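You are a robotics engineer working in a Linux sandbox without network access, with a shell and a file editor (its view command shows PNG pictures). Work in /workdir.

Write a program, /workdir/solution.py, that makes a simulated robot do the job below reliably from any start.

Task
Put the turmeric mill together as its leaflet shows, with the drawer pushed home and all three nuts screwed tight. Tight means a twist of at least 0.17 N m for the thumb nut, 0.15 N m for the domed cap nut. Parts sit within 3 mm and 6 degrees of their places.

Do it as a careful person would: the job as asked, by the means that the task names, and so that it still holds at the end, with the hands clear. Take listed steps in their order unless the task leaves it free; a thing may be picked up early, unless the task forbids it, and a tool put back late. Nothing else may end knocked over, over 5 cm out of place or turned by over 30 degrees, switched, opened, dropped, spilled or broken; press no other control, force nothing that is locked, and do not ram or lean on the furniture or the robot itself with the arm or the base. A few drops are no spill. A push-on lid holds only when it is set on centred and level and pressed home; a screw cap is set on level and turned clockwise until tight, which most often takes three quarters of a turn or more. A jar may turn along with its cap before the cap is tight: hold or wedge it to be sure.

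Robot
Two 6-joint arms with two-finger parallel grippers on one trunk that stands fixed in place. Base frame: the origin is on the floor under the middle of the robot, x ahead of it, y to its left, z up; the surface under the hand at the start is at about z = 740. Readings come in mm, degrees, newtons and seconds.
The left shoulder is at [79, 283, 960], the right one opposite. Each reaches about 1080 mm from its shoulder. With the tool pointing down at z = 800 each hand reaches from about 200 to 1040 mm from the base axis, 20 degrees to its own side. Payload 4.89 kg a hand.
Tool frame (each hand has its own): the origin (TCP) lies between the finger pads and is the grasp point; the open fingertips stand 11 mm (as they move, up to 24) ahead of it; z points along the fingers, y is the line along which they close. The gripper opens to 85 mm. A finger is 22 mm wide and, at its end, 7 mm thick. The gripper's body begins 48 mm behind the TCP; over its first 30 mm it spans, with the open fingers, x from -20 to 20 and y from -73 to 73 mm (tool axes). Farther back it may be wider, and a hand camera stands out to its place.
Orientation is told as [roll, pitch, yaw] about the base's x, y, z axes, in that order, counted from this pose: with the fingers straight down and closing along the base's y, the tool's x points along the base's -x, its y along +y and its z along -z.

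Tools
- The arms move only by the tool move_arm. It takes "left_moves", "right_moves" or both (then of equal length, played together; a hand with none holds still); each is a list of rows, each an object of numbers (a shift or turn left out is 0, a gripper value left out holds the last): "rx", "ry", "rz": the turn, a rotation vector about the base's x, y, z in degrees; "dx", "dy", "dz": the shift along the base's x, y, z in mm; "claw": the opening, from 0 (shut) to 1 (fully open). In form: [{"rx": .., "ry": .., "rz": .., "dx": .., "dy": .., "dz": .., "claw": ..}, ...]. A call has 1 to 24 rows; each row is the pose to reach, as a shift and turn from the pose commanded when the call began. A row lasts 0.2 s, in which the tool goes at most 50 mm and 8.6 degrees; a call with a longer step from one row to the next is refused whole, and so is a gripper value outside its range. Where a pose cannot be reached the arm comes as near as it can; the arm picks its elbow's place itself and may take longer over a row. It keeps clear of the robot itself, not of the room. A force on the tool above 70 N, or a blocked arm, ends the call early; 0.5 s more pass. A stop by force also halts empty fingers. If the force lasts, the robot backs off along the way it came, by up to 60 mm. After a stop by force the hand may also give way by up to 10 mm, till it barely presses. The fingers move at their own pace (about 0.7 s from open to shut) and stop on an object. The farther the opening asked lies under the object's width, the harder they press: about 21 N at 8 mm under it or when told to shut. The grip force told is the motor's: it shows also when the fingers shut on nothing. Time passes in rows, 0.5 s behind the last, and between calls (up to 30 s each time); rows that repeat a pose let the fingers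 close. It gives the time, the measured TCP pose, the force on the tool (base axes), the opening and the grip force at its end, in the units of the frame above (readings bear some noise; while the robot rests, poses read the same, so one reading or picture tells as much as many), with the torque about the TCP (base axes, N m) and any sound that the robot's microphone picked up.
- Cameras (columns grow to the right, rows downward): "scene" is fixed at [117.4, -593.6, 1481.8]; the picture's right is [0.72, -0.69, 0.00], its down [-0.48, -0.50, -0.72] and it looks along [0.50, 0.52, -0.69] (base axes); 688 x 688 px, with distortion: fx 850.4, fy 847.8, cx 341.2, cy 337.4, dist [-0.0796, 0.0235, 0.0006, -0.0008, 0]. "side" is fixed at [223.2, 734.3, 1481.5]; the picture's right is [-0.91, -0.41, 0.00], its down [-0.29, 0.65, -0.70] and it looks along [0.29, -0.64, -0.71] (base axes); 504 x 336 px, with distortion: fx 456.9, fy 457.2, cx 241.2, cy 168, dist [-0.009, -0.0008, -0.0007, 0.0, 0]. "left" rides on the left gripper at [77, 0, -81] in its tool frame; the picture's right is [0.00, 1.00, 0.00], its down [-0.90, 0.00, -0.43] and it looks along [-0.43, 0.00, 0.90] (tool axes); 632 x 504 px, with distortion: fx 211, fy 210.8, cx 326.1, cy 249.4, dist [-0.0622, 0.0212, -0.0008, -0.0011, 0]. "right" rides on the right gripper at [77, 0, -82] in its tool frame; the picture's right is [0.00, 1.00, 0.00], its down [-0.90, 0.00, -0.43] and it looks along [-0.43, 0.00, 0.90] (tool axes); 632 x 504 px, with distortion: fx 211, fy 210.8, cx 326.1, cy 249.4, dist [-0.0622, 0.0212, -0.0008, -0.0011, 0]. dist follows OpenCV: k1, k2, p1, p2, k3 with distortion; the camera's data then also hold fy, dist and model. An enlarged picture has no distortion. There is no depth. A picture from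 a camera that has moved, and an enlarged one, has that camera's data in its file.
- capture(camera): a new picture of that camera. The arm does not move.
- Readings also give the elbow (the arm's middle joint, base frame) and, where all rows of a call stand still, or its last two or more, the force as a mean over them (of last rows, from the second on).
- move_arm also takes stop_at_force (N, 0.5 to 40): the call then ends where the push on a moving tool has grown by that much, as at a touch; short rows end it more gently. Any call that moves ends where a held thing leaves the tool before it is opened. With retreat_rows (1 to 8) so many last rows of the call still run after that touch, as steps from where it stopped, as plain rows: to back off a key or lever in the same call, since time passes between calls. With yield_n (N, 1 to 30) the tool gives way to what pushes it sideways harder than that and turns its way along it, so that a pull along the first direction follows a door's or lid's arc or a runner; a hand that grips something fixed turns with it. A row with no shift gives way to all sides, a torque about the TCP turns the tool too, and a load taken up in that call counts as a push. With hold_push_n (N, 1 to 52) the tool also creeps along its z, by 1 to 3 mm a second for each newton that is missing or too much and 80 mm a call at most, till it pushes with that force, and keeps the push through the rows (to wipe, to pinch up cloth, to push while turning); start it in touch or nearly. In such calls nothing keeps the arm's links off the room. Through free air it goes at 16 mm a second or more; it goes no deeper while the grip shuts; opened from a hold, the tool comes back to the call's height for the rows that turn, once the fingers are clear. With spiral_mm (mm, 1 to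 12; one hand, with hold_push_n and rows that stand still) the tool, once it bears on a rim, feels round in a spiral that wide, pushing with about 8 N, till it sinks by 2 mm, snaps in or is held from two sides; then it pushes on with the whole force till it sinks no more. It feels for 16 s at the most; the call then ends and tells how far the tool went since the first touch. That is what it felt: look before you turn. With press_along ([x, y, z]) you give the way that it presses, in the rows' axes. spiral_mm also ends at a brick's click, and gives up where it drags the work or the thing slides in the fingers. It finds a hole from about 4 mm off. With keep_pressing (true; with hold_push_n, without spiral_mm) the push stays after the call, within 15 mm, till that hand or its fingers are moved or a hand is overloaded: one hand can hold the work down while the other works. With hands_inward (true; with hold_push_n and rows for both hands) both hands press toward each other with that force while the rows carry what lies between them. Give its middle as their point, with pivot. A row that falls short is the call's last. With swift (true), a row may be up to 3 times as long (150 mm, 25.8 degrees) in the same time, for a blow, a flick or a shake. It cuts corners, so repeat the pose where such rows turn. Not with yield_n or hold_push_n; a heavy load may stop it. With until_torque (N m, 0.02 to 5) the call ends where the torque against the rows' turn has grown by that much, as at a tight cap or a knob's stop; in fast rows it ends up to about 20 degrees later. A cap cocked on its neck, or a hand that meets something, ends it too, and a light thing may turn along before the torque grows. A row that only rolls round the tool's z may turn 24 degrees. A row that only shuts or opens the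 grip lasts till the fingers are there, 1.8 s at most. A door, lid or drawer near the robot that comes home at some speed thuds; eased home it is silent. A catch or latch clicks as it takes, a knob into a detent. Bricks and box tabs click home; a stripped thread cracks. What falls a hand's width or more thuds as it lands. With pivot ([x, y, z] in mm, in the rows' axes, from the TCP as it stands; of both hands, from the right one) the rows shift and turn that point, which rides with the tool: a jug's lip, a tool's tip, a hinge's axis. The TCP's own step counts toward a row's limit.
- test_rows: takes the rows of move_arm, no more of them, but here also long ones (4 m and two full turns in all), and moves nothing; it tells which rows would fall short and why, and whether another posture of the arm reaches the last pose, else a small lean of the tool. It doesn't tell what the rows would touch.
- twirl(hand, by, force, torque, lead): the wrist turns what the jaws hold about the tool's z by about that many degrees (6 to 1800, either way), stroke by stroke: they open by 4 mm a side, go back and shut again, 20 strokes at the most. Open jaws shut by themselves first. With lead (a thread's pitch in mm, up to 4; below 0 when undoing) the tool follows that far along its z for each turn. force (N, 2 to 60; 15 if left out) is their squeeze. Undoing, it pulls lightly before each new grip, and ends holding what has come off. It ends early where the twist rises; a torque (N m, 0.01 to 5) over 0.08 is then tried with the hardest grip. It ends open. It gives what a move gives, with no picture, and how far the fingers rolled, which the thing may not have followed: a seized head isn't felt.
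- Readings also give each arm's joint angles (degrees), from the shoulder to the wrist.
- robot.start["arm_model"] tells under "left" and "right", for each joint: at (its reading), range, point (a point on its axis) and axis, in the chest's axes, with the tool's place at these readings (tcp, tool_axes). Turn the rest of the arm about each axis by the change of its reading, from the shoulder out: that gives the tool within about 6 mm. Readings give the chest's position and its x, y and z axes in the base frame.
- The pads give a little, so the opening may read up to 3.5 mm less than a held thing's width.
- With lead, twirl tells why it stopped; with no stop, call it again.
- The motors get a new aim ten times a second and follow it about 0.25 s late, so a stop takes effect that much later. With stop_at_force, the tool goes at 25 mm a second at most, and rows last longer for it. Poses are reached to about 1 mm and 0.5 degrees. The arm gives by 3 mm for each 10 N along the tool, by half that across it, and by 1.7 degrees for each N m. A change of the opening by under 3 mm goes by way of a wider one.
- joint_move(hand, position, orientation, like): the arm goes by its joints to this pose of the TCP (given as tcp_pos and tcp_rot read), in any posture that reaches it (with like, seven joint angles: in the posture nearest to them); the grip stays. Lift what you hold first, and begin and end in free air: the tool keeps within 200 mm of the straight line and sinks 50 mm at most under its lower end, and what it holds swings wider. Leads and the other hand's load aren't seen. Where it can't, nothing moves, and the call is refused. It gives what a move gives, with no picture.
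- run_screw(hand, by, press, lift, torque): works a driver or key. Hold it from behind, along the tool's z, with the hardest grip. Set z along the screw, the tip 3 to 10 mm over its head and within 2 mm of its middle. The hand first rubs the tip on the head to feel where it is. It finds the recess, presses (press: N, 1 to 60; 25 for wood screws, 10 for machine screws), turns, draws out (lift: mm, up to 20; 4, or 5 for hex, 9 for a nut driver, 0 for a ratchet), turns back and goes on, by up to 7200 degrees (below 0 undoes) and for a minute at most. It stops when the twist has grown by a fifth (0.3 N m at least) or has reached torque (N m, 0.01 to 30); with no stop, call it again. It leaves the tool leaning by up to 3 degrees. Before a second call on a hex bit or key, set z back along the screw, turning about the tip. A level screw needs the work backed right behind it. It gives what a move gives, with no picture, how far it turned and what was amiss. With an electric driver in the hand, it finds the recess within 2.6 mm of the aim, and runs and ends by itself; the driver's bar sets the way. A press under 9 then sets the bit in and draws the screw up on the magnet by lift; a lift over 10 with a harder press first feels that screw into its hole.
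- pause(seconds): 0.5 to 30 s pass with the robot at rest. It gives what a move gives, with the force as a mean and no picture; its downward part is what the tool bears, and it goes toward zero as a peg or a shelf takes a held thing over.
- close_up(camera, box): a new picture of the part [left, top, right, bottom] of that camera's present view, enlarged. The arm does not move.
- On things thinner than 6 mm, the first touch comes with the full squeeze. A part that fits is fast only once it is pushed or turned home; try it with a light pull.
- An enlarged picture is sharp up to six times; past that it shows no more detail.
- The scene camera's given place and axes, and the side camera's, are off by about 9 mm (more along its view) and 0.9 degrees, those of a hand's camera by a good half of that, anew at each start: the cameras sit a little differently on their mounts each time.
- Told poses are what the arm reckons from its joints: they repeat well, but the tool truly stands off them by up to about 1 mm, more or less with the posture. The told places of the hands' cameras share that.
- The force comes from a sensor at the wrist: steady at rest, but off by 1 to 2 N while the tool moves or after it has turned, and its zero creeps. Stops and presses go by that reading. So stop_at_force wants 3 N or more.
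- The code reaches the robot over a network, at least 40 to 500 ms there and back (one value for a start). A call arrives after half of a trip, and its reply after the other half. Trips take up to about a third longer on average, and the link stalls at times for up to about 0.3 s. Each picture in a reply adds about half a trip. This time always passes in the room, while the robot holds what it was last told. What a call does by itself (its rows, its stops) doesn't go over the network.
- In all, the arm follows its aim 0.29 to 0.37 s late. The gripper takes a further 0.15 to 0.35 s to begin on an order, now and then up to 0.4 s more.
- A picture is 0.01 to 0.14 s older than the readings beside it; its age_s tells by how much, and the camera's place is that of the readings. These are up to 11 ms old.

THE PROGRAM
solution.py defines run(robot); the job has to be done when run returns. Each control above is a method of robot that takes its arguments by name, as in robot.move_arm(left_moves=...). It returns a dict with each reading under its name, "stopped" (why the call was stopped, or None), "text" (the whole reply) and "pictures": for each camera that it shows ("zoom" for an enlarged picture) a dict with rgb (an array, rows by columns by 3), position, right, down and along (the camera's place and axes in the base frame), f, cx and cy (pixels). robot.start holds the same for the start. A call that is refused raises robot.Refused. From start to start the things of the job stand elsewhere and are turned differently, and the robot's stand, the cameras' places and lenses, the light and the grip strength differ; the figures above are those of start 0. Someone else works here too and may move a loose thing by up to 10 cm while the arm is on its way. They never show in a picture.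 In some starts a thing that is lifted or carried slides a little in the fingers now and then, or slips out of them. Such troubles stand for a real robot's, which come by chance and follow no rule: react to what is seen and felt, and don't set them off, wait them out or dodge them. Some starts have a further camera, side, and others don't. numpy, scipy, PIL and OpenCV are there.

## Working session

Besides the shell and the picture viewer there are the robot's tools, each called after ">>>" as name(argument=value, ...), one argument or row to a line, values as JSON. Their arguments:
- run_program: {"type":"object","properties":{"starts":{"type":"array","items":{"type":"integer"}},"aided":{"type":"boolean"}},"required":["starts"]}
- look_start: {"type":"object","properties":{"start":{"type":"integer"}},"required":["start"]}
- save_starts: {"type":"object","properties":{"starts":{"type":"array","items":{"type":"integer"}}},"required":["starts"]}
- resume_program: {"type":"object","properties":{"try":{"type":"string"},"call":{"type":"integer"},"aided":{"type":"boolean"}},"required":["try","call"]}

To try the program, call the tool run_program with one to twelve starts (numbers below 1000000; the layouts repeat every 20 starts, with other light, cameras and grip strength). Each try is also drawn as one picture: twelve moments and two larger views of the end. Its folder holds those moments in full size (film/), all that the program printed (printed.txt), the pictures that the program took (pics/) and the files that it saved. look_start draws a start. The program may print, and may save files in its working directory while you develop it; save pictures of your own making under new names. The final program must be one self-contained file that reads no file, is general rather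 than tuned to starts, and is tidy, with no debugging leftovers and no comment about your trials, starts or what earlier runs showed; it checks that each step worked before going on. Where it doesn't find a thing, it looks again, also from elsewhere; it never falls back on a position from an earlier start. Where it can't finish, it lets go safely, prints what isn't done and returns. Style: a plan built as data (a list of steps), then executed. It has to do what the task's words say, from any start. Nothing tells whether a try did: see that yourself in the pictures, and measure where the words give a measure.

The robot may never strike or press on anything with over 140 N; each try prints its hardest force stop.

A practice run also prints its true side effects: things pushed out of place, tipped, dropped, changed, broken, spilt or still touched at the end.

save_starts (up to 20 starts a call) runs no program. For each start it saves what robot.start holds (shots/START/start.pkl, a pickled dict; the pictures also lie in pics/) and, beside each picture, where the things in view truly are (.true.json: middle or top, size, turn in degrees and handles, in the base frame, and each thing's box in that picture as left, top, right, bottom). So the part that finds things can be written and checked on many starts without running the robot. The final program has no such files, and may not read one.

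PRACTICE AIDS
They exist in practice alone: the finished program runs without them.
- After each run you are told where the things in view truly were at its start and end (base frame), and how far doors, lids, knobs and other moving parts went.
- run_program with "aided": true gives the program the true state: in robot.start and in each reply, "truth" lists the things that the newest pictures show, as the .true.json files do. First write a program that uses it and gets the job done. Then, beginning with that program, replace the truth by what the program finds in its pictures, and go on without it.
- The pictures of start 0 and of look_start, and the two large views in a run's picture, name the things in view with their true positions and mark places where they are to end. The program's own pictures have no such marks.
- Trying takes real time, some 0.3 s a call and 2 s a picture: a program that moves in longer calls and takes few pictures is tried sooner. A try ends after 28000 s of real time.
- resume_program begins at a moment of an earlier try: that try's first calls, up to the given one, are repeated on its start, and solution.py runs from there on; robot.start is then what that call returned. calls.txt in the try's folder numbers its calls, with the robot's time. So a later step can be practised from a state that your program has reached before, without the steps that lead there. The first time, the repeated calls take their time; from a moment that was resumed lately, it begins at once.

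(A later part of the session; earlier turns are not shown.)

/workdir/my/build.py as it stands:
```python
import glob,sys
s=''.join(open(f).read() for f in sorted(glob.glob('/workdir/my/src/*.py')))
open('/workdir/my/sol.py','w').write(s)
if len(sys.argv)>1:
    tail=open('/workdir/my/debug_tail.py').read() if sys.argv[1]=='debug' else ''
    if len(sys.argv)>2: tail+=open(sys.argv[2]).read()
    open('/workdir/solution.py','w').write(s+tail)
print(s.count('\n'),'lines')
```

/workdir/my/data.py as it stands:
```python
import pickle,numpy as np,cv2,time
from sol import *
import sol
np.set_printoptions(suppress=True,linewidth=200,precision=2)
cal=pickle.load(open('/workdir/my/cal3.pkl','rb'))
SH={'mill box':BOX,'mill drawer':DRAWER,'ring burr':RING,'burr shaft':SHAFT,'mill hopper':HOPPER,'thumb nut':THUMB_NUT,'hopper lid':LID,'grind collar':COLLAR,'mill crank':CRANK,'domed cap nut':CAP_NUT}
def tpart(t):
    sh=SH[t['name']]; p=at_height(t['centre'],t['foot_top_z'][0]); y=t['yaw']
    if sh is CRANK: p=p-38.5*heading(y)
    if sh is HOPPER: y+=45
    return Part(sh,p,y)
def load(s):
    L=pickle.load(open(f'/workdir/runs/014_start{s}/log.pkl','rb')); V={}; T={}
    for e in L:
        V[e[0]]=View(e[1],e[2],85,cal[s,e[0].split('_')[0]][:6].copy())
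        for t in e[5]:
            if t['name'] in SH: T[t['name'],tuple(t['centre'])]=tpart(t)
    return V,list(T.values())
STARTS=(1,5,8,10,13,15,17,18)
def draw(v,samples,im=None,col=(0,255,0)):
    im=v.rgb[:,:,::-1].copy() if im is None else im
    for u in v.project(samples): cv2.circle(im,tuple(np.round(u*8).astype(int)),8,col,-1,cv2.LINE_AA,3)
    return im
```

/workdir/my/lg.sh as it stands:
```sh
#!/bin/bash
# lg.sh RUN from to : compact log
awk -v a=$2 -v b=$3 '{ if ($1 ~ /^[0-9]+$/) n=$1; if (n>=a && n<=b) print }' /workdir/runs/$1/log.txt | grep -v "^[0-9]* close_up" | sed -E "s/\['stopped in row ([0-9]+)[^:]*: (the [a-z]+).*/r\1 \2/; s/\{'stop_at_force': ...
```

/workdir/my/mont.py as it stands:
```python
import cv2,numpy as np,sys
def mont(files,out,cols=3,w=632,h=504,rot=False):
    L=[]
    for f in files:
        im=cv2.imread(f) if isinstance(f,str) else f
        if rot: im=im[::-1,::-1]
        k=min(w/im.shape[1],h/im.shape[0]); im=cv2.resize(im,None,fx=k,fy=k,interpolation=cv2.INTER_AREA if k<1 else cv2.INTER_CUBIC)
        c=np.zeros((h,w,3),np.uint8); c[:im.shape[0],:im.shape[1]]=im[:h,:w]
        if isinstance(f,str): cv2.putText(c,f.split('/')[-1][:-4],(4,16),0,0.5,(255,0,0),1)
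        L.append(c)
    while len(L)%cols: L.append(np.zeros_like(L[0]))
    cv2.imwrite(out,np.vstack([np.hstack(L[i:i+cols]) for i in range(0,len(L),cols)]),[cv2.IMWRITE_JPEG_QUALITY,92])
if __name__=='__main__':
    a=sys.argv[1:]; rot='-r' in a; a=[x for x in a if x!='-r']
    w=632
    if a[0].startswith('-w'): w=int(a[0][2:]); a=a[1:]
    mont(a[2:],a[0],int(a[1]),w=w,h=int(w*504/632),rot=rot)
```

```bash
cd /workdir/my; cat t6.py; timeout 500 python3 t6.py 2>&1 | tail -40 | cut -c1-200
```

```text
from data import *
from mont import mont
import sys
cv2.setNumThreads(1)
ims=[]; fs=[]
for s in [int(a) for a in sys.argv[2:]]:
    V,T=load(s); t0=time.time()
    SV=[v for n,v in V.items() if n.split('_')[1] in('s0','s1','s2','box0','box1')]
    x=cal[s,'right']; box=Part(BOX,np.r_[x[6:8],x[8]-78],[t.yaw for t in T if t.shape is BOX][0])
    known=[box]; out=str(s)
    for sh in LOOSE_PARTS:
        p=find_part(SV,sh,known,box.place[2])
        if p is None: out+=f' {sh.name}:NONE'; continue
        t=min([t for t in T if t.shape is sh],key=lambda t:gap(t.place,p.place)); known.append(p)
        out+=f' {sh.name[:6]}:{p.score:.2f}/{gap(t.place,p.place):.1f}'+(f'/{wrap(p.yaw-t.yaw,sh.period):.0f}' if sh.period else '')
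    print(out,'t',round(time.time()-t0,1))
    sol.GOOD_MATCH=0.01; out=''
    for sh in LOOSE_PARTS[:-1]:
        p=find_part(SV,sh,known,box.place[2]); out+=f' {sh.name[:6]}:{p.score if p else 0:.2f}'
        if p and p.score>.35:
            v=max(SV,key=lambda v:sample(v.unhidden(known),v.project(p.world(sh.edges))[None]).mean()); im=draw(v,p.world(sh.edges)); u=v.project(p.place).astype(int)
            im=cv2.getRectSubPix(im,(200,200),tuple(map(float,u))); cv2.putText(im,f'{s} {sh.name} {p.score:.2f}',(2,14),0,.5,(255,0,0)); fs.append(im)
    sol.GOOD_MATCH=0.45; print('   false',out,flush=True)
    C=map_clutter(SV,known); im=np.full((400,640,3),255,np.uint8)
    for P,col in ((C,0),(np.vstack([k.world(k.shape.solid) for k in known]),1)):
        for x,y,z in P: g=int(200-(z-740)*.7); cv2.circle(im,(int((800-y)*.4),int((1150-x)*.4)),2,(g,g,g) if col==0 else (255,g,0),-1)
    ims.append(im)
pickle.dump((ims,fs),open(sys.argv[1],'wb'))
Traceback (most recent call last):
  File "/workdir/my/t6.py", line 28, in <module>
    pickle.dump((ims,fs),open(sys.argv[1],'wb'))
                              ~~~~~~~~^^^
IndexError: list index out of range
```

```bash
cd /workdir/my; (timeout 500 python3 t6.py p1.pkl 1 5 8 10 > m1.txt 2>&1 & timeout 500 python3 t6.py p2.pkl 13 15 17 18 > m2.txt 2>&1; wait); cat m1.txt m2.txt | cut -c1-220; python3 build.py debug
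```

```text
1 hopper:0.95/1.3/-0 drawer:0.45/0.5/0 lid:0.92/1.0 crank:0.96/1.5/-2 ring b:0.73/1.0 collar:0.98/2.0 burr s:0.50/1.1 cap nu:0.96/2.1 thumb :1.00/1.7 thumb :1.00/1.9 t 14.7
   false  hopper:0.00 drawer:0.00 lid:0.00 crank:0.00 ring b:0.00 collar:0.00 burr s:0.00 cap nu:0.00 thumb :0.00
5 hopper:0.94/1.4/-0 drawer:0.86/1.0/0 lid:0.95/0.7 crank:0.82/0.8/-0 ring b:0.73/0.6 collar:0.97/0.1 burr s:0.62/0.8 cap nu:0.77/2.4 thumb :1.00/1.3 thumb :1.00/0.7 t 12.3
   false  hopper:0.00 drawer:0.00 lid:0.00 crank:0.00 ring b:0.00 collar:0.00 burr s:0.00 cap nu:0.00 thumb :0.00
8 hopper:0.97/0.4/0 drawer:0.87/0.4/0 lid:0.93/1.4 crank:0.87/2.0/0 ring b:0.92/0.9 collar:0.97/1.7 burr s:0.61/0.6 cap nu:0.93/1.5 thumb :1.00/1.0 thumb :1.00/1.6 t 12.9
   false  hopper:0.00 drawer:0.00 lid:0.00 crank:0.00 ring b:0.00 collar:0.00 burr s:0.00 cap nu:0.00 thumb :0.00
10 hopper:0.90/0.2/-0 drawer:0.90/0.6/0 lid:0.88/0.3 crank:0.85/0.9/-0 ring b:0.79/0.5 collar:0.97/0.0 burr s:0.62/0.6 cap nu:0.87/0.6 thumb :1.00/0.4 thumb nut:NONE t 12.9
   false  hopper:0.00 drawer:0.00 lid:0.00 crank:0.00 ring b:0.00 collar:0.00 burr s:0.00 cap nu:0.00 thumb :0.00
13 hopper:0.92/1.1/-0 drawer:0.88/0.6/-0 lid:0.97/1.0 crank:0.91/0.8/-0 ring b:0.90/0.8 collar:0.91/0.9 burr s:0.69/0.5 cap nu:0.96/1.0 thumb :1.00/0.6 thumb :1.00/0.3 t 11.6
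   false  hopper:0.00 drawer:0.00 lid:0.00 crank:0.00 ring b:0.00 collar:0.00 burr s:0.00 cap nu:0.00 thumb :0.00
15 hopper:0.98/0.3/0 drawer:0.91/1.5/-0 lid:0.99/0.1 crank:0.93/0.2/2 ring b:0.87/0.8 collar:0.98/0.8 burr s:0.86/1.4 cap nu:0.92/1.4 thumb :1.00/0.9 thumb :1.00/0.9 t 12.5
   false  hopper:0.00 drawer:0.00 lid:0.00 crank:0.00 ring b:0.00 collar:0.00 burr s:0.00 cap nu:0.00 thumb :0.00
17 hopper:0.97/1.4/0 drawer:0.89/1.5/-0 lid:0.98/0.5 crank:0.94/1.9/1 ring b:0.91/0.8 collar:0.99/0.8 burr s:0.67/0.8 cap nu:0.87/1.2 thumb :1.00/1.7 thumb :1.00/1.2 t 14.7
   false  hopper:0.00 drawer:0.00 lid:0.00 crank:0.00 ring b:0.00 collar:0.00 burr s:0.00 cap nu:0.00 thumb :0.00
18 hopper:0.95/0.6/-0 drawer:0.91/1.6/0 lid:0.97/0.2 crank:0.86/0.7/-0 ring b:0.89/0.7 collar:0.97/0.9 burr s:0.67/1.1 cap nu:0.90/1.2 thumb :1.00/1.1 thumb :0.99/0.4 t 13.5
   false  hopper:0.00 drawer:0.00 lid:0.00 crank:0.00 ring b:0.00 collar:0.00 burr s:0.00 cap nu:0.00 thumb :0.00
1993 lines
```

>>> run_program(
  starts=[64,65,66,67,68,69,70,71,72,73,76,79],
  aided=true,
)

```text
start 64: the program ran to its end; ended at 869 s after 411 calls; force stops 0; side effects: none; picture: runs/024_start64/film.png
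truly, at the start (base frame, mm): mill box middle [663.0, -31.0, 787.0], turned -89.0 degrees; mill drawer middle [542.0, 275.0, 761.0], turned 164.0 degrees; ring burr middle [703.0, 189.0, 755.0], turned 44.0 degrees; burr shaft middle [798.0, 71.0, 803.0], turned -68.0 degrees; mill hopper middle [707.0, -199.0, 766.0], turned -90.0 degrees; hopper lid middle [482.0, 100.0, 753.0], turned -71.0 degrees; grind collar middle [760.0, 325.0, 746.0], turned -42.0 degrees; mill crank middle [820.0, -206.0, 758.0], turned 79.0 degrees; thumb nut middle [776.0, -12.0, 748.0], turned 120.0 degrees; thumb nut middle [518.0, 1.0, 748.0], turned -77.0 degrees; domed cap nut middle [511.0, -66.0, 750.0], turned -15.0 degrees; day turntable middle [690.0, -425.0, 767.0], turned -90.0 degrees
truly, at the end (base frame, mm): mill box middle [663.0, -31.0, 787.0], turned -89.0 degrees; mill drawer middle [631.0, -32.0, 773.0], turned -89.0 degrees; ring burr middle [664.0, -31.0, 815.0], turned 46.0 degrees; burr shaft middle [663.0, -30.0, 863.0], turned 92.0 degrees; mill hopper middle [663.0, -30.0, 844.0], turned -89.0 degrees; hopper lid middle [663.0, -30.0, 876.0], turned -70.0 degrees; grind collar middle [663.0, -31.0, 896.0], turned -40.0 degrees; mill crank middle [666.0, -68.0, 922.0], turned -87.0 degrees; thumb nut middle [721.0, -85.0, 830.0], turned 104.0 degrees; thumb nut middle [606.0, 24.0, 830.0], turned -109.0 degrees; domed cap nut middle [663.0, -30.0, 924.0], turned 41.0 degrees; day turntable middle [690.0, -425.0, 767.0], turned -90.0 degrees; carousel foot middle [690.0, -640.0, 815.0], turned -90.0 degrees
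55 Could not slide the drawer in: the drawer caught on the box.
411 The mill is put together.

start 65: the program ran to its end; ended at 866 s after 407 calls; force stops 0; side effects: none; picture: runs/024_start65/film.png
truly, at the start (base frame, mm): mill box middle [643.0, 107.0, 787.0], turned -86.0 degrees; mill drawer middle [424.0, 183.0, 761.0], turned 29.0 degrees; ring burr middle [649.0, 447.0, 755.0], turned -37.0 degrees; burr shaft middle [784.0, 241.0, 803.0], turned -60.0 degrees; mill hopper middle [697.0, -92.0, 766.0], turned -73.0 degrees; hopper lid middle [553.0, 272.0, 753.0], turned -115.0 degrees; grind collar middle [757.0, 361.0, 746.0], turned -43.0 degrees; mill crank middle [448.0, 32.0, 758.0], turned 88.0 degrees; thumb nut middle [818.0, 59.0, 748.0], turned -134.0 degrees; thumb nut middle [527.0, -208.0, 748.0], turned -178.0 degrees; domed cap nut middle [816.0, -94.0, 750.0], turned 4.0 degrees; day turntable middle [690.0, -325.0, 767.0], turned -90.0 degrees
truly, at the end (base frame, mm): mill box middle [643.0, 107.0, 787.0], turned -87.0 degrees; mill drawer middle [611.0, 106.0, 773.0], turned -87.0 degrees; ring burr middle [643.0, 107.0, 815.0], turned -32.0 degrees; burr shaft middle [643.0, 107.0, 863.0], turned 148.0 degrees; mill hopper middle [643.0, 107.0, 844.0], turned -87.0 degrees; hopper lid middle [642.0, 107.0, 876.0], turned -111.0 degrees; grind collar middle [642.0, 107.0, 896.0], turned -39.0 degrees; mill crank middle [645.0, 68.0, 922.0], turned -86.0 degrees; thumb nut middle [702.0, 54.0, 830.0], turned -35.0 degrees; thumb nut middle [583.0, 159.0, 830.0], turned -160.0 degrees; domed cap nut middle [643.0, 107.0, 924.0], turned 146.0 degrees; carousel foot middle [690.0, -540.0, 815.0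], turned -90.0 degrees; day turntable middle [690.0, -325.0, 767.0], turned -90.0 degrees; ginger shot bottle middle [715.0, -668.0, 782.0], turned -99.0 degrees
59 Could not set the ring burr in: the ring burr has slipped out of the fingers.
192 Could not screw the second thumb nut tight: the thumb nut has slipped out of the fingers.
407 The mill is put together.

start 66: the program ran to its end; ended at 1017 s after 431 calls; force stops 0; side effects: none; picture: runs/024_start66/film.png
truly, at the start (base frame, mm): mill box middle [631.0, -24.0, 787.0], turned -83.0 degrees; mill drawer middle [532.0, 115.0, 761.0], turned -88.0 degrees; ring burr middle [515.0, 218.0, 755.0], turned 79.0 degrees; burr shaft middle [751.0, 137.0, 803.0], turned -80.0 degrees; mill hopper middle [592.0, -217.0, 766.0], turned -76.0 degrees; hopper lid middle [557.0, 323.0, 753.0], turned 87.0 degrees; grind collar middle [769.0, -6.0, 746.0], turned 151.0 degrees; mill crank middle [731.0, -191.0, 758.0], turned -106.0 degrees; thumb nut middle [413.0, -176.0, 748.0], turned 156.0 degrees; thumb nut middle [471.0, -33.0, 748.0], turned 36.0 degrees; domed cap nut middle [395.0, -283.0, 750.0], turned -134.0 degrees; day turntable middle [640.0, -425.0, 767.0], turned -90.0 degrees; bearing ring middle [775.0, -515.0, 746.0], turned -90.0 degrees; column sleeve middle [772.0, -592.0, 764.0], turned -90.0 degrees; carousel foot middle [640.0, -640.0, 815.0], turned -90.0 degrees; carousel leaflet middle [939.0, -640.0, 873.0], turned -90.0 degrees
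truly, at the end (base frame, mm): mill box middle [632.0, -25.0, 787.0], turned -83.0 degrees; mill drawer middle [600.0, -29.0, 773.0], turned -83.0 degrees; ring burr middle [632.0, -24.0, 815.0], turned 87.0 degrees; burr shaft middle [631.0, -24.0, 863.0], turned 94.0 degrees; mill hopper middle [631.0, -25.0, 844.0], turned -84.0 degrees; hopper lid middle [631.0, -24.0, 876.0], turned 90.0 degrees; grind collar middle [631.0, -24.0, 896.0], turned 156.0 degrees; mill crank middle [636.0, -62.0, 922.0], turned -82.0 degrees; thumb nut middle [694.0, -74.0, 830.0], turned -10.0 degrees; thumb nut middle [569.0, 24.0, 830.0], turned 49.0 degrees; domed cap nut middle [631.0, -24.0, 924.0], turned 158.0 degrees; day turntable middle [640.0, -425.0, 767.0], turned -90.0 degrees; carousel foot middle [640.0, -640.0, 815.0], turned -90.0 degrees; bearing ring middle [775.0, -515.0, 746.0], turned -90.0 degrees; column sleeve middle [772.0, -592.0, 764.0], turned -90.0 degrees
59 Could not set the ring burr in: the ring burr has slipped out of the fingers.
431 The mill is put together.

start 67: the program ran to its end; ended at 756 s after 368 calls; force stops 0; side effects: none; picture: runs/024_start67/film.png
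truly, at the start (base frame, mm): mill box middle [543.0, 41.0, 787.0], turned -98.0 degrees; mill drawer middle [581.0, 227.0, 761.0], turned 15.0 degrees; ring burr middle [474.0, 250.0, 755.0], turned 53.0 degrees; burr shaft middle [665.0, 34.0, 803.0], turned -92.0 degrees; mill hopper middle [589.0, -161.0, 766.0], turned -77.0 degrees; hopper lid middle [591.0, 367.0, 753.0], turned -128.0 degrees; grind collar middle [332.0, 173.0, 746.0], turned -152.0 degrees; mill crank middle [700.0, 241.0, 758.0], turned 117.0 degrees; thumb nut middle [715.0, -233.0, 748.0], turned -28.0 degrees; thumb nut middle [702.0, -46.0, 748.0], turned -106.0 degrees; domed cap nut middle [477.0, -205.0, 750.0], turned 78.0 degrees; day turntable middle [590.0, -375.0, 767.0], turned -90.0 degrees; bearing ring middle [725.0, -465.0, 746.0], turned -90.0 degrees; mill leaflet middle [863.0, 72.0, 873.0], turned -94.0 degrees; column sleeve middle [722.0, -542.0, 764.0], turned -90.0 degrees; carousel foot middle [590.0, -590.0, 815.0], turned -90.0 degrees
truly, at the end (base frame, mm): mill box middle [543.0, 41.0, 787.0], turned -98.0 degrees; mill drawer middle [512.0, 46.0, 773.0], turned -98.0 degrees; ring burr middle [543.0, 40.0, 815.0], turned 60.0 degrees; burr shaft middle [543.0, 40.0, 863.0], turned -103.0 degrees; mill hopper middle [542.0, 41.0, 844.0], turned -98.0 degrees; hopper lid middle [543.0, 41.0, 876.0], turned -121.0 degrees; grind collar middle [543.0, 41.0, 896.0], turned -145.0 degrees; mill crank middle [537.0, 3.0, 922.0], turned -98.0 degrees; thumb nut middle [495.0, 104.0, 830.0], turned -35.0 degrees; thumb nut middle [591.0, -22.0, 830.0], turned 39.0 degrees; domed cap nut middle [543.0, 40.0, 924.0], turned 32.0 degrees; day turntable middle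 [590.0, -375.0, 767.0], turned -90.0 degrees; carousel foot middle [590.0, -590.0, 815.0], turned -90.0 degrees; column sleeve middle [722.0, -542.0, 764.0], turned -90.0 degrees; ginger shot bottle middle [615.0, -718.0, 782.0], turned -99.0 degrees; bearing ring middle [725.0, -465.0, 746.0], turned -90.0 degrees
368 The mill is put together.

start 68: the program ran to its end; ended at 857 s after 366 calls; force stops 0; side effects: none; picture: runs/024_start68/film.png
truly, at the start (base frame, mm): mill box middle [654.0, 14.0, 787.0], turned -90.0 degrees; mill drawer middle [463.0, 13.0, 761.0], turned -66.0 degrees; ring burr middle [661.0, 195.0, 755.0], turned -168.0 degrees; burr shaft middle [788.0, 93.0, 803.0], turned -95.0 degrees; mill hopper middle [653.0, -159.0, 766.0], turned -90.0 degrees; hopper lid middle [778.0, 376.0, 753.0], turned 42.0 degrees; grind collar middle [584.0, 366.0, 746.0], turned 114.0 degrees; mill crank middle [798.0, -31.0, 758.0], turned 110.0 degrees; thumb nut middle [787.0, -149.0, 748.0], turned 49.0 degrees; thumb nut middle [517.0, -123.0, 748.0], turned 85.0 degrees; domed cap nut middle [523.0, -200.0, 750.0], turned -7.0 degrees; day turntable middle [690.0, -375.0, 767.0], turned -90.0 degrees
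truly, at the end (base frame, mm): mill box middle [654.0, 14.0, 787.0], turned -90.0 degrees; mill drawer middle [622.0, 13.0, 773.0], turned -90.0 degrees; ring burr middle [654.0, 13.0, 815.0], turned -168.0 degrees; burr shaft middle [653.0, 14.0, 863.0], turned 84.0 degrees; mill hopper middle [654.0, 14.0, 844.0], turned -90.0 degrees; hopper lid middle [654.0, 14.0, 876.0], turned 37.0 degrees; grind collar middle [653.0, 14.0, 896.0], turned 114.0 degrees; mill crank middle [654.0, -24.0, 922.0], turned -89.0 degrees; thumb nut middle [597.0, 69.0, 830.0], turned 61.0 degrees; thumb nut middle [710.0, -42.0, 830.0], turned -85.0 degrees; domed cap nut middle [653.0, 14.0, 924.0], turned 96.0 degrees; day turntable middle [690.0, -375.0, 767.0], turned -90.0 degrees; carousel foot middle [690.0, -590.0, 815.0], turned -90.0 degrees
366 The mill is put together.

start 69: the program ran to its end; ended at 789 s after 471 calls; force stops 0; side effects: none; picture: runs/024_start69/film.png
truly, at the start (base frame, mm): mill box middle [467.0, -67.0, 787.0], turned -88.0 degrees; mill drawer middle [540.0, 65.0, 761.0], turned 88.0 degrees; ring burr middle [429.0, 231.0, 755.0], turned 155.0 degrees; burr shaft middle [647.0, -3.0, 803.0], turned -69.0 degrees; mill hopper middle [648.0, -264.0, 766.0], turned -105.0 degrees; hopper lid middle [574.0, 230.0, 753.0], turned 108.0 degrees; grind collar middle [411.0, 144.0, 746.0], turned 84.0 degrees; mill crank middle [711.0, -104.0, 758.0], turned -98.0 degrees; thumb nut middle [636.0, 96.0, 748.0], turned 66.0 degrees; thumb nut middle [490.0, -175.0, 748.0], turned -61.0 degrees; domed cap nut middle [533.0, -243.0, 750.0], turned -62.0 degrees; mill leaflet middle [873.0, -126.0, 873.0], turned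 -88.0 degrees; day turntable middle [590.0, -475.0, 767.0], turned -90.0 degrees; bearing ring middle [725.0, -565.0, 746.0], turned -90.0 degrees; compress cloth middle [772.0, 575.0, 749.0], its own corners [[662.0, 719.0, 741.0], [856.0, 717.0, 744.0], [868.0, 447.0, 741.0], [669.0, 439.0, 741.0]], 45% lying open
truly, at the end (base frame, mm): mill box middle [467.0, -67.0, 787.0], turned -88.0 degrees; mill drawer middle [435.0, -67.0, 773.0], turned -88.0 degrees; ring burr middle [467.0, -67.0, 815.0], turned 157.0 degrees; burr shaft middle [468.0, -67.0, 863.0], turned -68.0 degrees; mill hopper middle [584.0, -296.0, 778.0], turned -48.0 degrees; hopper lid middle [574.0, 230.0, 753.0], turned 108.0 degrees; grind collar middle [411.0, 144.0, 746.0], turned 84.0 degrees; mill crank middle [711.0, -104.0, 758.0], turned -98.0 degrees; thumb nut middle [636.0, 96.0, 748.0], turned 66.0 degrees; thumb nut middle [490.0, -175.0, 748.0], turned -61.0 degrees; domed cap nut middle [531.0, -244.0, 750.0], turned -52.0 degrees; day turntable middle [590.0, -475.0, 767.0], turned -90.0 degrees; carousel foot middle [590.0, -690.0, 815.0], turned -90.0 degrees; bearing ring middle [725.0, -565.0, 746.0], turned -90.0 degrees; column sleeve middle [722.0, -642.0, 764.0], turned -90.0 degrees; compress cloth middle [772.0, 575.0, 749.0], its own corners [[662.0, 719.0, 741.0], [856.0, 717.0, 744.0], [868.0, 447.0, 741.0], [669.0, 439.0, 741.0]], 45% lying open
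80 Could not set the hopper on its studs: the hopper has slipped out of the fingers.
210 Could not set the hopper on its studs: the hopper is nowhere to be seen.
341 Could not set the hopper on its studs: the hopper is nowhere to be seen.
468 Could not set the hopper on its studs: the hopper is nowhere to be seen.
471 Not done: set the hopper on its studs; screw the first thumb nut tight; screw the second thumb nut tight; put the lid on; put the collar on; put the crank on; screw the cap nut tight; point the crank as the leaflet shows.

start 70: the program ran to its end; ended at 830 s after 407 calls; force stops 0; side effects: none; picture: runs/024_start70/film.png
truly, at the start (base frame, mm): mill box middle [459.0, -49.0, 787.0], turned 72.0 degrees; mill drawer middle [642.0, 54.0, 761.0], turned 113.0 degrees; ring burr middle [786.0, 136.0, 755.0], turned -92.0 degrees; burr shaft middle [751.0, 47.0, 803.0], turned -110.0 degrees; mill hopper middle [623.0, -314.0, 766.0], turned -82.0 degrees; hopper lid middle [508.0, 151.0, 753.0], turned 16.0 degrees; grind collar middle [653.0, -53.0, 746.0], turned 177.0 degrees; mill crank middle [746.0, -321.0, 758.0], turned -80.0 degrees; thumb nut middle [440.0, -268.0, 748.0], turned 99.0 degrees; thumb nut middle [535.0, -457.0, 748.0], turned 31.0 degrees; domed cap nut middle [488.0, -375.0, 750.0], turned -119.0 degrees; day turntable middle [690.0, -525.0, 767.0], turned -90.0 degrees
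truly, at the end (base frame, mm): mill box middle [459.0, -49.0, 787.0], turned 73.0 degrees; mill drawer middle [489.0, -59.0, 773.0], turned 73.0 degrees; ring burr middle [459.0, -49.0, 815.0], turned -94.0 degrees; burr shaft middle [458.0, -49.0, 863.0], turned -107.0 degrees; mill hopper middle [459.0, -49.0, 844.0], turned -108.0 degrees; hopper lid middle [459.0, -49.0, 876.0], turned 14.0 degrees; grind collar middle [459.0, -49.0, 896.0], turned 175.0 degrees; mill crank middle [469.0, -12.0, 922.0], turned 73.0 degrees; thumb nut middle [496.0, -119.0, 830.0], turned -104.0 degrees; thumb nut middle [422.0, 21.0, 830.0], turned 57.0 degrees; domed cap nut middle [458.0, -48.0, 924.0], turned 171.0 degrees; day turntable middle [690.0, -525.0, 767.0], turned -90.0 degrees
106 Could not screw the first thumb nut tight: the thumb nut has slipped out of the fingers.
407 The mill is put together.

start 71: the program ran to its end; ended at 749 s after 371 calls; force stops 0; side effects: none; picture: runs/024_start71/film.png
truly, at the start (base frame, mm): mill box middle [569.0, 34.0, 787.0], turned -102.0 degrees; mill drawer middle [493.0, 203.0, 761.0], turned -92.0 degrees; ring burr middle [717.0, 242.0, 755.0], turned -78.0 degrees; burr shaft middle [654.0, 212.0, 803.0], turned -105.0 degrees; mill hopper middle [598.0, -158.0, 766.0], turned -77.0 degrees; hopper lid middle [458.0, 313.0, 753.0], turned -79.0 degrees; grind collar middle [587.0, 301.0, 746.0], turned 89.0 degrees; mill crank middle [729.0, -110.0, 758.0], turned -69.0 degrees; thumb nut middle [340.0, 76.0, 748.0], turned 46.0 degrees; thumb nut middle [730.0, 20.0, 748.0], turned -18.0 degrees; domed cap nut middle [452.0, -146.0, 750.0], turned 106.0 degrees; day turntable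 middle [590.0, -375.0, 767.0], turned -90.0 degrees; mill leaflet middle [877.0, 54.0, 873.0], turned -91.0 degrees; bearing ring middle [725.0, -465.0, 746.0], turned -90.0 degrees
truly, at the end (base frame, mm): mill box middle [569.0, 34.0, 787.0], turned -102.0 degrees; mill drawer middle [538.0, 41.0, 773.0], turned -102.0 degrees; ring burr middle [570.0, 34.0, 815.0], turned -75.0 degrees; burr shaft middle [570.0, 34.0, 863.0], turned 72.0 degrees; mill hopper middle [569.0, 35.0, 844.0], turned -102.0 degrees; hopper lid middle [570.0, 34.0, 876.0], turned -75.0 degrees; grind collar middle [569.0, 35.0, 896.0], turned 91.0 degrees; mill crank middle [563.0, -3.0, 922.0], turned -102.0 degrees; thumb nut middle [612.0, -33.0, 830.0], turned -101.0 degrees; thumb nut middle [527.0, 101.0, 830.0], turned -22.0 degrees; domed cap nut middle [570.0, 34.0, 924.0], turned -138.0 degrees; day turntable middle [590.0, -375.0, 767.0], turned -90.0 degrees; carousel foot middle [590.0, -590.0, 815.0], turned -90.0 degrees; column sleeve middle [722.0, -542.0, 764.0], turned -90.0 degrees; ginger shot bottle middle [615.0, -718.0, 782.0], turned -99.0 degrees; bearing ring middle [725.0, -465.0, 746.0], turned -90.0 degrees
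371 The mill is put together.

start 72: the program ran to its end; ended at 883 s after 415 calls; force stops 0; side effects: none; picture: runs/024_start72/film.png
truly, at the start (base frame, mm): mill box middle [631.0, -42.0, 787.0], turned -90.0 degrees; mill drawer middle [610.0, 131.0, 761.0], turned -84.0 degrees; ring burr middle [628.0, 227.0, 755.0], turned 112.0 degrees; burr shaft middle [745.0, 4.0, 803.0], turned -113.0 degrees; mill hopper middle [619.0, -230.0, 766.0], turned -94.0 degrees; hopper lid middle [755.0, 305.0, 753.0], turned 66.0 degrees; grind collar middle [724.0, 97.0, 746.0], turned 22.0 degrees; mill crank middle [770.0, -106.0, 758.0], turned -64.0 degrees; thumb nut middle [417.0, -94.0, 748.0], turned 3.0 degrees; thumb nut middle [477.0, 30.0, 748.0], turned 63.0 degrees; domed cap nut middle [410.0, 43.0, 750.0], turned -87.0 degrees; day turntable middle [640.0, -425.0, 767.0], turned -90.0 degrees
truly, at the end (base frame, mm): mill box middle [630.0, -42.0, 787.0], turned -90.0 degrees; mill drawer middle [599.0, -42.0, 773.0], turned -90.0 degrees; ring burr middle [631.0, -42.0, 815.0], turned 111.0 degrees; burr shaft middle [630.0, -42.0, 863.0], turned -89.0 degrees; mill hopper middle [630.0, -42.0, 844.0], turned -91.0 degrees; hopper lid middle [630.0, -42.0, 876.0], turned 66.0 degrees; grind collar middle [630.0, -42.0, 896.0], turned 22.0 degrees; mill crank middle [630.0, -81.0, 922.0], turned -90.0 degrees; thumb nut middle [575.0, 14.0, 830.0], turned 9.0 degrees; thumb nut middle [686.0, -99.0, 830.0], turned -94.0 degrees; domed cap nut middle [630.0, -42.0, 924.0], turned -21.0 degrees; day turntable middle [640.0, -425.0, 767.0], turned -90.0 degrees; carousel foot middle [640.0, -640.0, 815.0],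 turned -90.0 degrees; bearing ring middle [775.0, -515.0, 746.0], turned -90.0 degrees; column sleeve middle [772.0, -592.0, 764.0], turned -90.0 degrees
94 Could not screw the first thumb nut tight: the thumb nut has slipped out of the fingers.
106 Could not screw the first thumb nut tight: the thumb nut has slipped out of the fingers.
415 The mill is put together.

start 73: the program ran to its end; ended at 872 s after 382 calls; force stops 0; side effects: none; picture: runs/024_start73/film.png
truly, at the start (base frame, mm): mill box middle [663.0, -26.0, 787.0], turned 72.0 degrees; mill drawer middle [774.0, 136.0, 761.0], turned 98.0 degrees; ring burr middle [651.0, 160.0, 755.0], turned -106.0 degrees; burr shaft middle [792.0, 47.0, 803.0], turned -80.0 degrees; mill hopper middle [743.0, -248.0, 766.0], turned -107.0 degrees; hopper lid middle [613.0, 283.0, 753.0], turned 45.0 degrees; grind collar middle [789.0, 271.0, 746.0], turned 135.0 degrees; mill crank middle [567.0, -247.0, 758.0], turned 51.0 degrees; thumb nut middle [830.0, -13.0, 748.0], turned -10.0 degrees; thumb nut middle [590.0, 105.0, 748.0], turned -83.0 degrees; domed cap nut middle [469.0, -203.0, 750.0], turned 163.0 degrees
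truly, at the end (base frame, mm): mill box middle [662.0, -26.0, 787.0], turned 72.0 degrees; mill drawer middle [693.0, -36.0, 773.0], turned 72.0 degrees; ring burr middle [662.0, -26.0, 815.0], turned -109.0 degrees; burr shaft middle [663.0, -26.0, 863.0], turned -109.0 degrees; mill hopper middle [661.0, -26.0, 844.0], turned -108.0 degrees; hopper lid middle [663.0, -26.0, 876.0], turned 42.0 degrees; grind collar middle [663.0, -26.0, 896.0], turned 132.0 degrees; mill crank middle [675.0, 11.0, 922.0], turned 72.0 degrees; thumb nut middle [626.0, 44.0, 830.0], turned -72.0 degrees; thumb nut middle [699.0, -97.0, 830.0], turned 89.0 degrees; domed cap nut middle [663.0, -26.0, 924.0], turned 67.0 degrees; day turntable middle [690.0, -475.0, 767.0], turned -90.0 degrees; carousel foot middle [690.0, -690.0, 815.0], turned -90.0 degrees
382 The mill is put together.

start 76: the program ran to its end; ended at 799 s after 398 calls; force stops 0; side effects: none; picture: runs/024_start76/film.png
truly, at the start (base frame, mm): mill box middle [619.0, 119.0, 787.0], turned -101.0 degrees; mill drawer middle [518.0, 280.0, 761.0], turned 87.0 degrees; ring burr middle [716.0, 282.0, 755.0], turned 18.0 degrees; burr shaft middle [748.0, 203.0, 803.0], turned -75.0 degrees; mill hopper middle [606.0, -97.0, 766.0], turned -115.0 degrees; hopper lid middle [720.0, 418.0, 753.0], turned 53.0 degrees; grind collar middle [419.0, 162.0, 746.0], turned -64.0 degrees; mill crank middle [751.0, -84.0, 758.0], turned -85.0 degrees; thumb nut middle [443.0, 52.0, 748.0], turned 97.0 degrees; thumb nut middle [418.0, 7.0, 748.0], turned 8.0 degrees; domed cap nut middle [469.0, -252.0, 750.0], turned -9.0 degrees; day turntable middle [640.0, -325.0, 767.0],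 turned -90.0 degrees
truly, at the end (base frame, mm): mill box middle [619.0, 119.0, 787.0], turned -102.0 degrees; mill drawer middle [588.0, 126.0, 773.0], turned -102.0 degrees; ring burr middle [618.0, 119.0, 815.0], turned 21.0 degrees; burr shaft middle [618.0, 120.0, 863.0], turned 78.0 degrees; mill hopper middle [618.0, 120.0, 844.0], turned -102.0 degrees; hopper lid middle [618.0, 120.0, 876.0], turned 56.0 degrees; grind collar middle [618.0, 120.0, 896.0], turned -67.0 degrees; mill crank middle [611.0, 83.0, 922.0], turned -101.0 degrees; thumb nut middle [662.0, 53.0, 830.0], turned -66.0 degrees; thumb nut middle [575.0, 185.0, 830.0], turned 39.0 degrees; domed cap nut middle [618.0, 120.0, 924.0], turned 29.0 degrees; carousel foot middle [640.0, -540.0, 815.0], turned -90.0 degrees; day turntable middle [640.0, -325.0, 767.0], turned -90.0 degrees; ginger shot bottle middle [665.0, -668.0, 782.0], turned -99.0 degrees; column sleeve middle [772.0, -492.0, 764.0], turned -90.0 degrees; turmeric shot bottle middle [665.0, -736.0, 782.0], turned -88.0 degrees
398 The mill is put together.

start 79: the program ran to its end; ended at 800 s after 383 calls; force stops 0; side effects: none; picture: runs/024_start79/film.png
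truly, at the start (base frame, mm): mill box middle [682.0, -16.0, 787.0], turned -87.0 degrees; mill drawer middle [869.0, 235.0, 761.0], turned 20.0 degrees; ring burr middle [577.0, 130.0, 755.0], turned 18.0 degrees; burr shaft middle [753.0, 110.0, 803.0], turned -118.0 degrees; mill hopper middle [689.0, -267.0, 766.0], turned -105.0 degrees; hopper lid middle [640.0, 276.0, 753.0], turned -107.0 degrees; grind collar middle [435.0, 146.0, 746.0], turned -148.0 degrees; mill crank middle [831.0, -251.0, 758.0], turned -93.0 degrees; thumb nut middle [770.0, -146.0, 748.0], turned 166.0 degrees; thumb nut middle [529.0, -254.0, 748.0], turned 140.0 degrees; domed cap nut middle [460.0, -170.0, 750.0], turned -19.0 degrees; day turntable middle [690.0, -475.0, 767.0], turned -90.0 degrees; bearing ring middle [825.0, -565.0, 746.0], turned -90.0 degrees
truly, at the end (base frame, mm): mill box middle [681.0, -16.0, 787.0], turned -87.0 degrees; mill drawer middle [650.0, -17.0, 773.0], turned -87.0 degrees; ring burr middle [681.0, -16.0, 815.0], turned 21.0 degrees; burr shaft middle [682.0, -15.0, 863.0], turned 92.0 degrees; mill hopper middle [681.0, -15.0, 844.0], turned -88.0 degrees; hopper lid middle [682.0, -16.0, 876.0], turned -105.0 degrees; grind collar middle [682.0, -16.0, 896.0], turned -145.0 degrees; mill crank middle [684.0, -53.0, 922.0], turned -87.0 degrees; thumb nut middle [740.0, -69.0, 830.0], turned -8.0 degrees; thumb nut middle [623.0, 38.0, 830.0], turned 161.0 degrees; domed cap nut middle [682.0, -15.0, 924.0], turned 97.0 degrees; day turntable middle [690.0, -475.0, 767.0], turned -90.0 degrees; carousel foot middle [690.0, -690.0, 815.0], turned -90.0 degrees
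383 The mill is put together.
```

View /workdir/runs/024_start69/film.png

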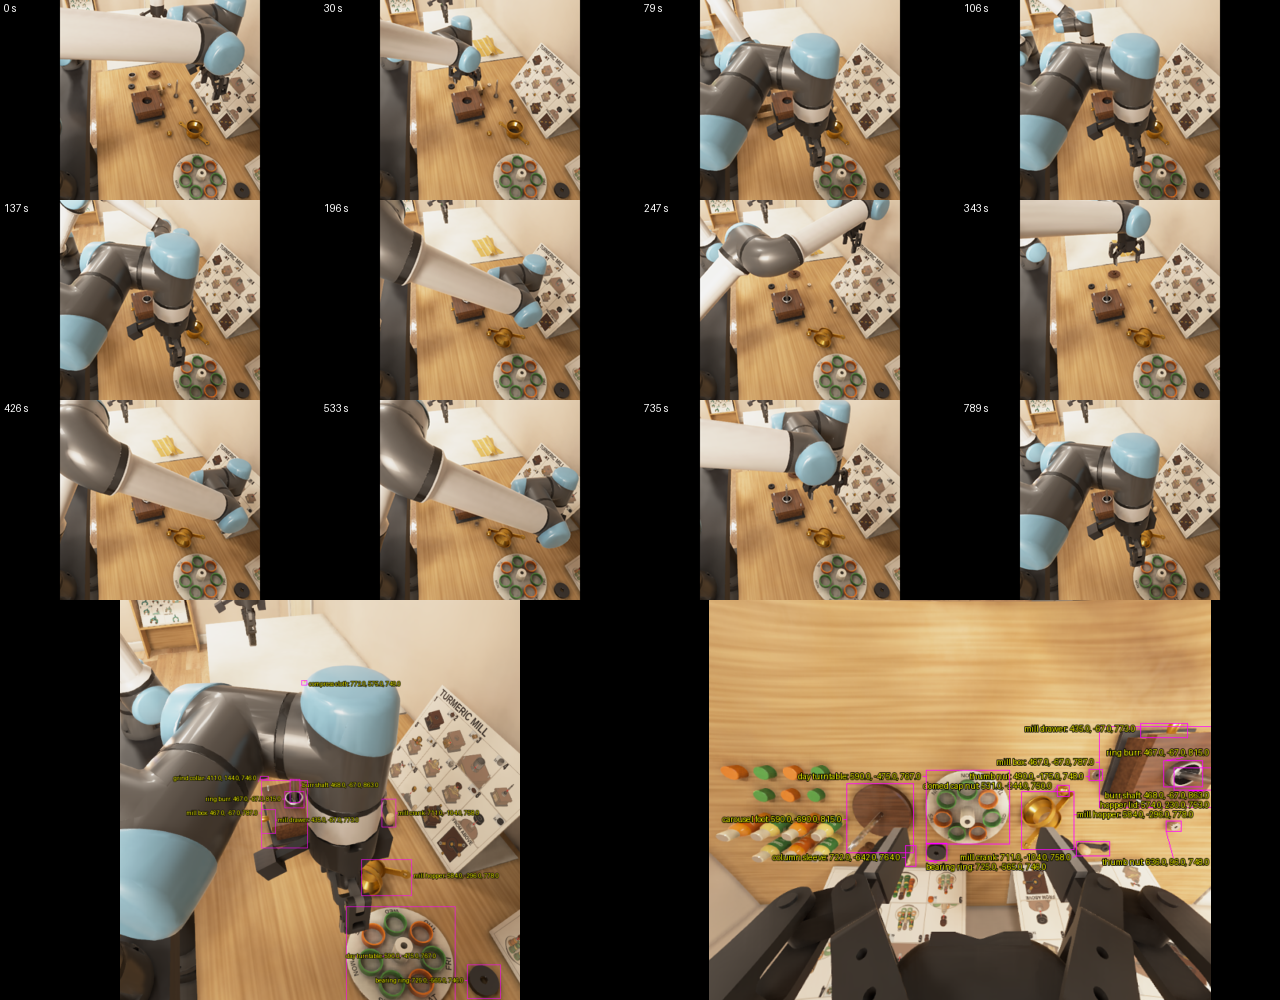

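```bash
cd /workdir/my; cp -r src src_run024; grep -n '^!!!\|ALL' ../runs/024_start69/log.txt | cut -c1-600; bash lg.sh 024_start69 74 90 230
```

```text
144:!!! 80 Could not set the hopper on its studs: the hopper has slipped out of the fingers.
145:    ALL mill box [467.0, -67.0] z[740.0, 834.0] y-88.0 t0; mill drawer [435.0, -67.0] z[752.0, 795.0] y-88.0 t0; ring burr [467.0, -67.0] z[800.0, 830.0] y157.0 t0; burr shaft [468.0, -67.0] z[800.0, 926.0] y-68.0 t0; mill hopper [584.0, -296.0] z[682.0, 873.0] y-48.0 t81; hopper lid [574.0, 230.0] z[740.0, 766.0] y108.0 t0; grind collar [411.0, 144.0] z[740.0, 753.0] y84.0 t0; mill crank [711.0, -104.0] z[740.0, 777.0] y-98.0 t0; thumb nut [636.0, 96.0] z[740.0, 756.0] y66.0 t0; thumb nut [490.0, -175.0] z[740.0, 756.0] y-61.0 t0; domed cap nut [531.0, -244.0] z[740.0, 761.0] y-52.0 t0; m
334:!!! 210 Could not set the hopper on its studs: the hopper is nowhere to be seen.
335:    ALL mill box [467.0, -67.0] z[740.0, 834.0] y-88.0 t0; mill drawer [435.0, -67.0] z[752.0, 795.0] y-88.0 t0; ring burr [467.0, -67.0] z[800.0, 830.0] y157.0 t0; burr shaft [468.0, -67.0] z[800.0, 926.0] y-68.0 t0; mill hopper [584.0, -296.0] z[682.0, 873.0] y-48.0 t81; hopper lid [574.0, 230.0] z[740.0, 766.0] y108.0 t0; grind collar [411.0, 144.0] z[740.0, 753.0] y84.0 t0; mill crank [711.0, -104.0] z[740.0, 777.0] y-98.0 t0; thumb nut [636.0, 96.0] z[740.0, 756.0] y66.0 t0; thumb nut [490.0, -175.0] z[740.0, 756.0] y-61.0 t0; domed cap nut [531.0, -244.0] z[740.0, 761.0] y-52.0 t0; d
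526:!!! 341 Could not set the hopper on its studs: the hopper is nowhere to be seen.
527:    ALL mill box [467.0, -67.0] z[740.0, 834.0] y-88.0 t0; mill drawer [435.0, -67.0] z[752.0, 795.0] y-88.0 t0; ring burr [467.0, -67.0] z[800.0, 830.0] y157.0 t0; burr shaft [468.0, -67.0] z[800.0, 926.0] y-68.0 t0; mill hopper [584.0, -296.0] z[682.0, 873.0] y-48.0 t81; hopper lid [574.0, 230.0] z[740.0, 766.0] y108.0 t0; grind collar [411.0, 144.0] z[740.0, 753.0] y84.0 t0; mill crank [711.0, -104.0] z[740.0, 777.0] y-98.0 t0; thumb nut [636.0, 96.0] z[740.0, 756.0] y66.0 t0; thumb nut [490.0, -175.0] z[740.0, 756.0] y-61.0 t0; domed cap nut [531.0, -244.0] z[740.0, 761.0] y-52.0 t0; d
713:!!! 468 Could not set the hopper on its studs: the hopper is nowhere to be seen.
714:    ALL mill box [467.0, -67.0] z[740.0, 834.0] y-88.0 t0; mill drawer [435.0, -67.0] z[752.0, 795.0] y-88.0 t0; ring burr [467.0, -67.0] z[800.0, 830.0] y157.0 t0; burr shaft [468.0, -67.0] z[800.0, 926.0] y-68.0 t0; mill hopper [584.0, -296.0] z[682.0, 873.0] y-48.0 t81; hopper lid [574.0, 230.0] z[740.0, 766.0] y108.0 t0; grind collar [411.0, 144.0] z[740.0, 753.0] y84.0 t0; mill crank [711.0, -104.0] z[740.0, 777.0] y-98.0 t0; thumb nut [636.0, 96.0] z[740.0, 756.0] y66.0 t0; thumb nut [490.0, -175.0] z[740.0, 756.0] y-61.0 t0; domed cap nut [531.0, -244.0] z[740.0, 761.0] y-52.0 t0; d
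719:!!! 471 Not done: set the hopper on its studs; screw the first thumb nut tight; screw the second thumb nut tight; put the lid on; put the collar on; put the crank on; screw the cap nut tight; point the crank as the leaflet shows.
720:    ALL mill box [467.0, -67.0] z[740.0, 834.0] y-88.0 t0; mill drawer [435.0, -67.0] z[752.0, 795.0] y-88.0 t0; ring burr [467.0, -67.0] z[800.0, 830.0] y157.0 t0; burr shaft [468.0, -67.0] z[800.0, 926.0] y-68.0 t0; mill hopper [584.0, -296.0] z[682.0, 873.0] y-48.0 t81; hopper lid [574.0, 230.0] z[740.0, 766.0] y108.0 t0; grind collar [411.0, 144.0] z[740.0, 753.0] y84.0 t0; mill crank [711.0, -104.0] z[740.0, 777.0] y-98.0 t0; thumb nut [636.0, 96.0] z[740.0, 756.0] y66.0 t0; thumb nut [490.0, -175.0] z[740.0, 756.0] y-61.0 t0; domed cap nut [531.0, -244.0] z[740.0, 761.0] y-52.0 t0; d
 measure box [466.9,-66.2,740.0] yaw -88.3 score 0.96 ERR [-0.1,0.8,-0.0] yaw -0.3 tilt 0 moved [0.0,0.5,0.0] 0.2
75 164.7 r move<travel<pick 10 [648.5,-264.1,863.6] [-0.1,30.2,-9.8] F [-0.4,-2.5,-0.6] T [0.28,-0.03,-0.15] w 85.3 0.1 
 measure hopper [648.0,-264.1,740.0] yaw 119.9 score 0.96 ERR [-0.0,-0.1,-0.0] yaw -0.1 tilt 0 moved [-0.4,-0.0,0.0] -0.1
77 166.2 r move<pick<fetch 2 [648.5,-264.1,863.6] [-0.1,30.1,-9.8] F [-0.8,-2.7,-0.7] T [0.32,-0.07,-0.18] w 85.3 0.1 
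78 170.2 r move<pick<fetch 16 sf5 [648.2,-263.9,788.7] [-0.1,30.2,-10.3] F [0.1,-0.1,-0.5] T [0.01,0.03,0.0] w 85.3 0.1 
79 172.4 r shut<pick<fetch 1 [648.3,-263.9,788.9] [-0.1,30.2,-10.4] F [-0.1,0.1,-0.5] T [0.05,-0.01,0.02] w 79.7 31.2 
80 174.6 r move<travel<insert 15 [633.4,-248.1,989.6] [0.3,30.2,-8.6] F [0.9,-0.9,-0.9] T [0.06,0.14,-0.03] w 8.4 1.2 STOP r9 the held
 held ERR [49.2,47.9,258.9] yaw -55.6 tilt 81
!!! 80 Could not set the hopper on its studs: the hopper has slipped out of the fingers.
 ALL mill box [467.0,-67.0] z[740.0,834.0] y-88.0 t0; mill drawer [435.0,-67.0] z[752.0,795.0] y-88.0 t0; ring burr [467.0,-67.0] z[800.0,830.0] y157.0 t0; burr shaft [468.0,-67.0] z[800.0,926.0] y-68.0 t0; mill hopper [584.0,-296
81 176.7 r open<recover 1 [635.4,-250.1,990.2] [0.3,30.3,-9.1] F [0.1,-0.1,-0.7] T [0.02,0.05,-0.01] w 85.3 0.0 
82 177.9 r move<recover 2 [635.4,-250.1,990.2] [0.3,30.3,-9.1] F [-0.2,0.0,-0.3] T [-0.01,0.0,0.0] w 85.3 0.0 
83 179.9 r move<travel<more_views 6 [698.7,-257.6,1040.5] [-0.2,-0.1,-0.3] F [1.3,2.1,-0.3] T [-0.28,0.21,-0.03] w 85.3 0.1 
 find_part hopper -> None
85 182.7 r move<travel<inspect 6 [656.7,-330.6,860.7] [-0.1,0.0,-0.3] F [1.2,3.4,0.0] T [-0.46,0.2,-0.01] w 85.3 0.0 
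 find_resting view 86 hopper -> tilt None None
87 184.7 r move<travel<inspect 2 [656.7,-330.4,860.8] [-0.1,0.0,-0.3] F [1.4,3.0,-0.2] T [-0.41,0.24,-0.01] w 85.3 0.0 
88 186.4 r move<travel<inspect 4 [632.7,-307.9,859.8] [-0.1,0.0,-0.3] F [1.0,2.4,0.4] T [-0.31,0.17,-0.01] w 85.3 0.1 
 find_resting view 89 hopper -> tilt None None
90 188.7 r move<travel<inspect 3 [678.4,-307.9,860.0] [-0.1,0.0,0.2] F [0.8,2.3,0.6] T [-0.32,0.17,-0.02] w 85.3 0.1 
```

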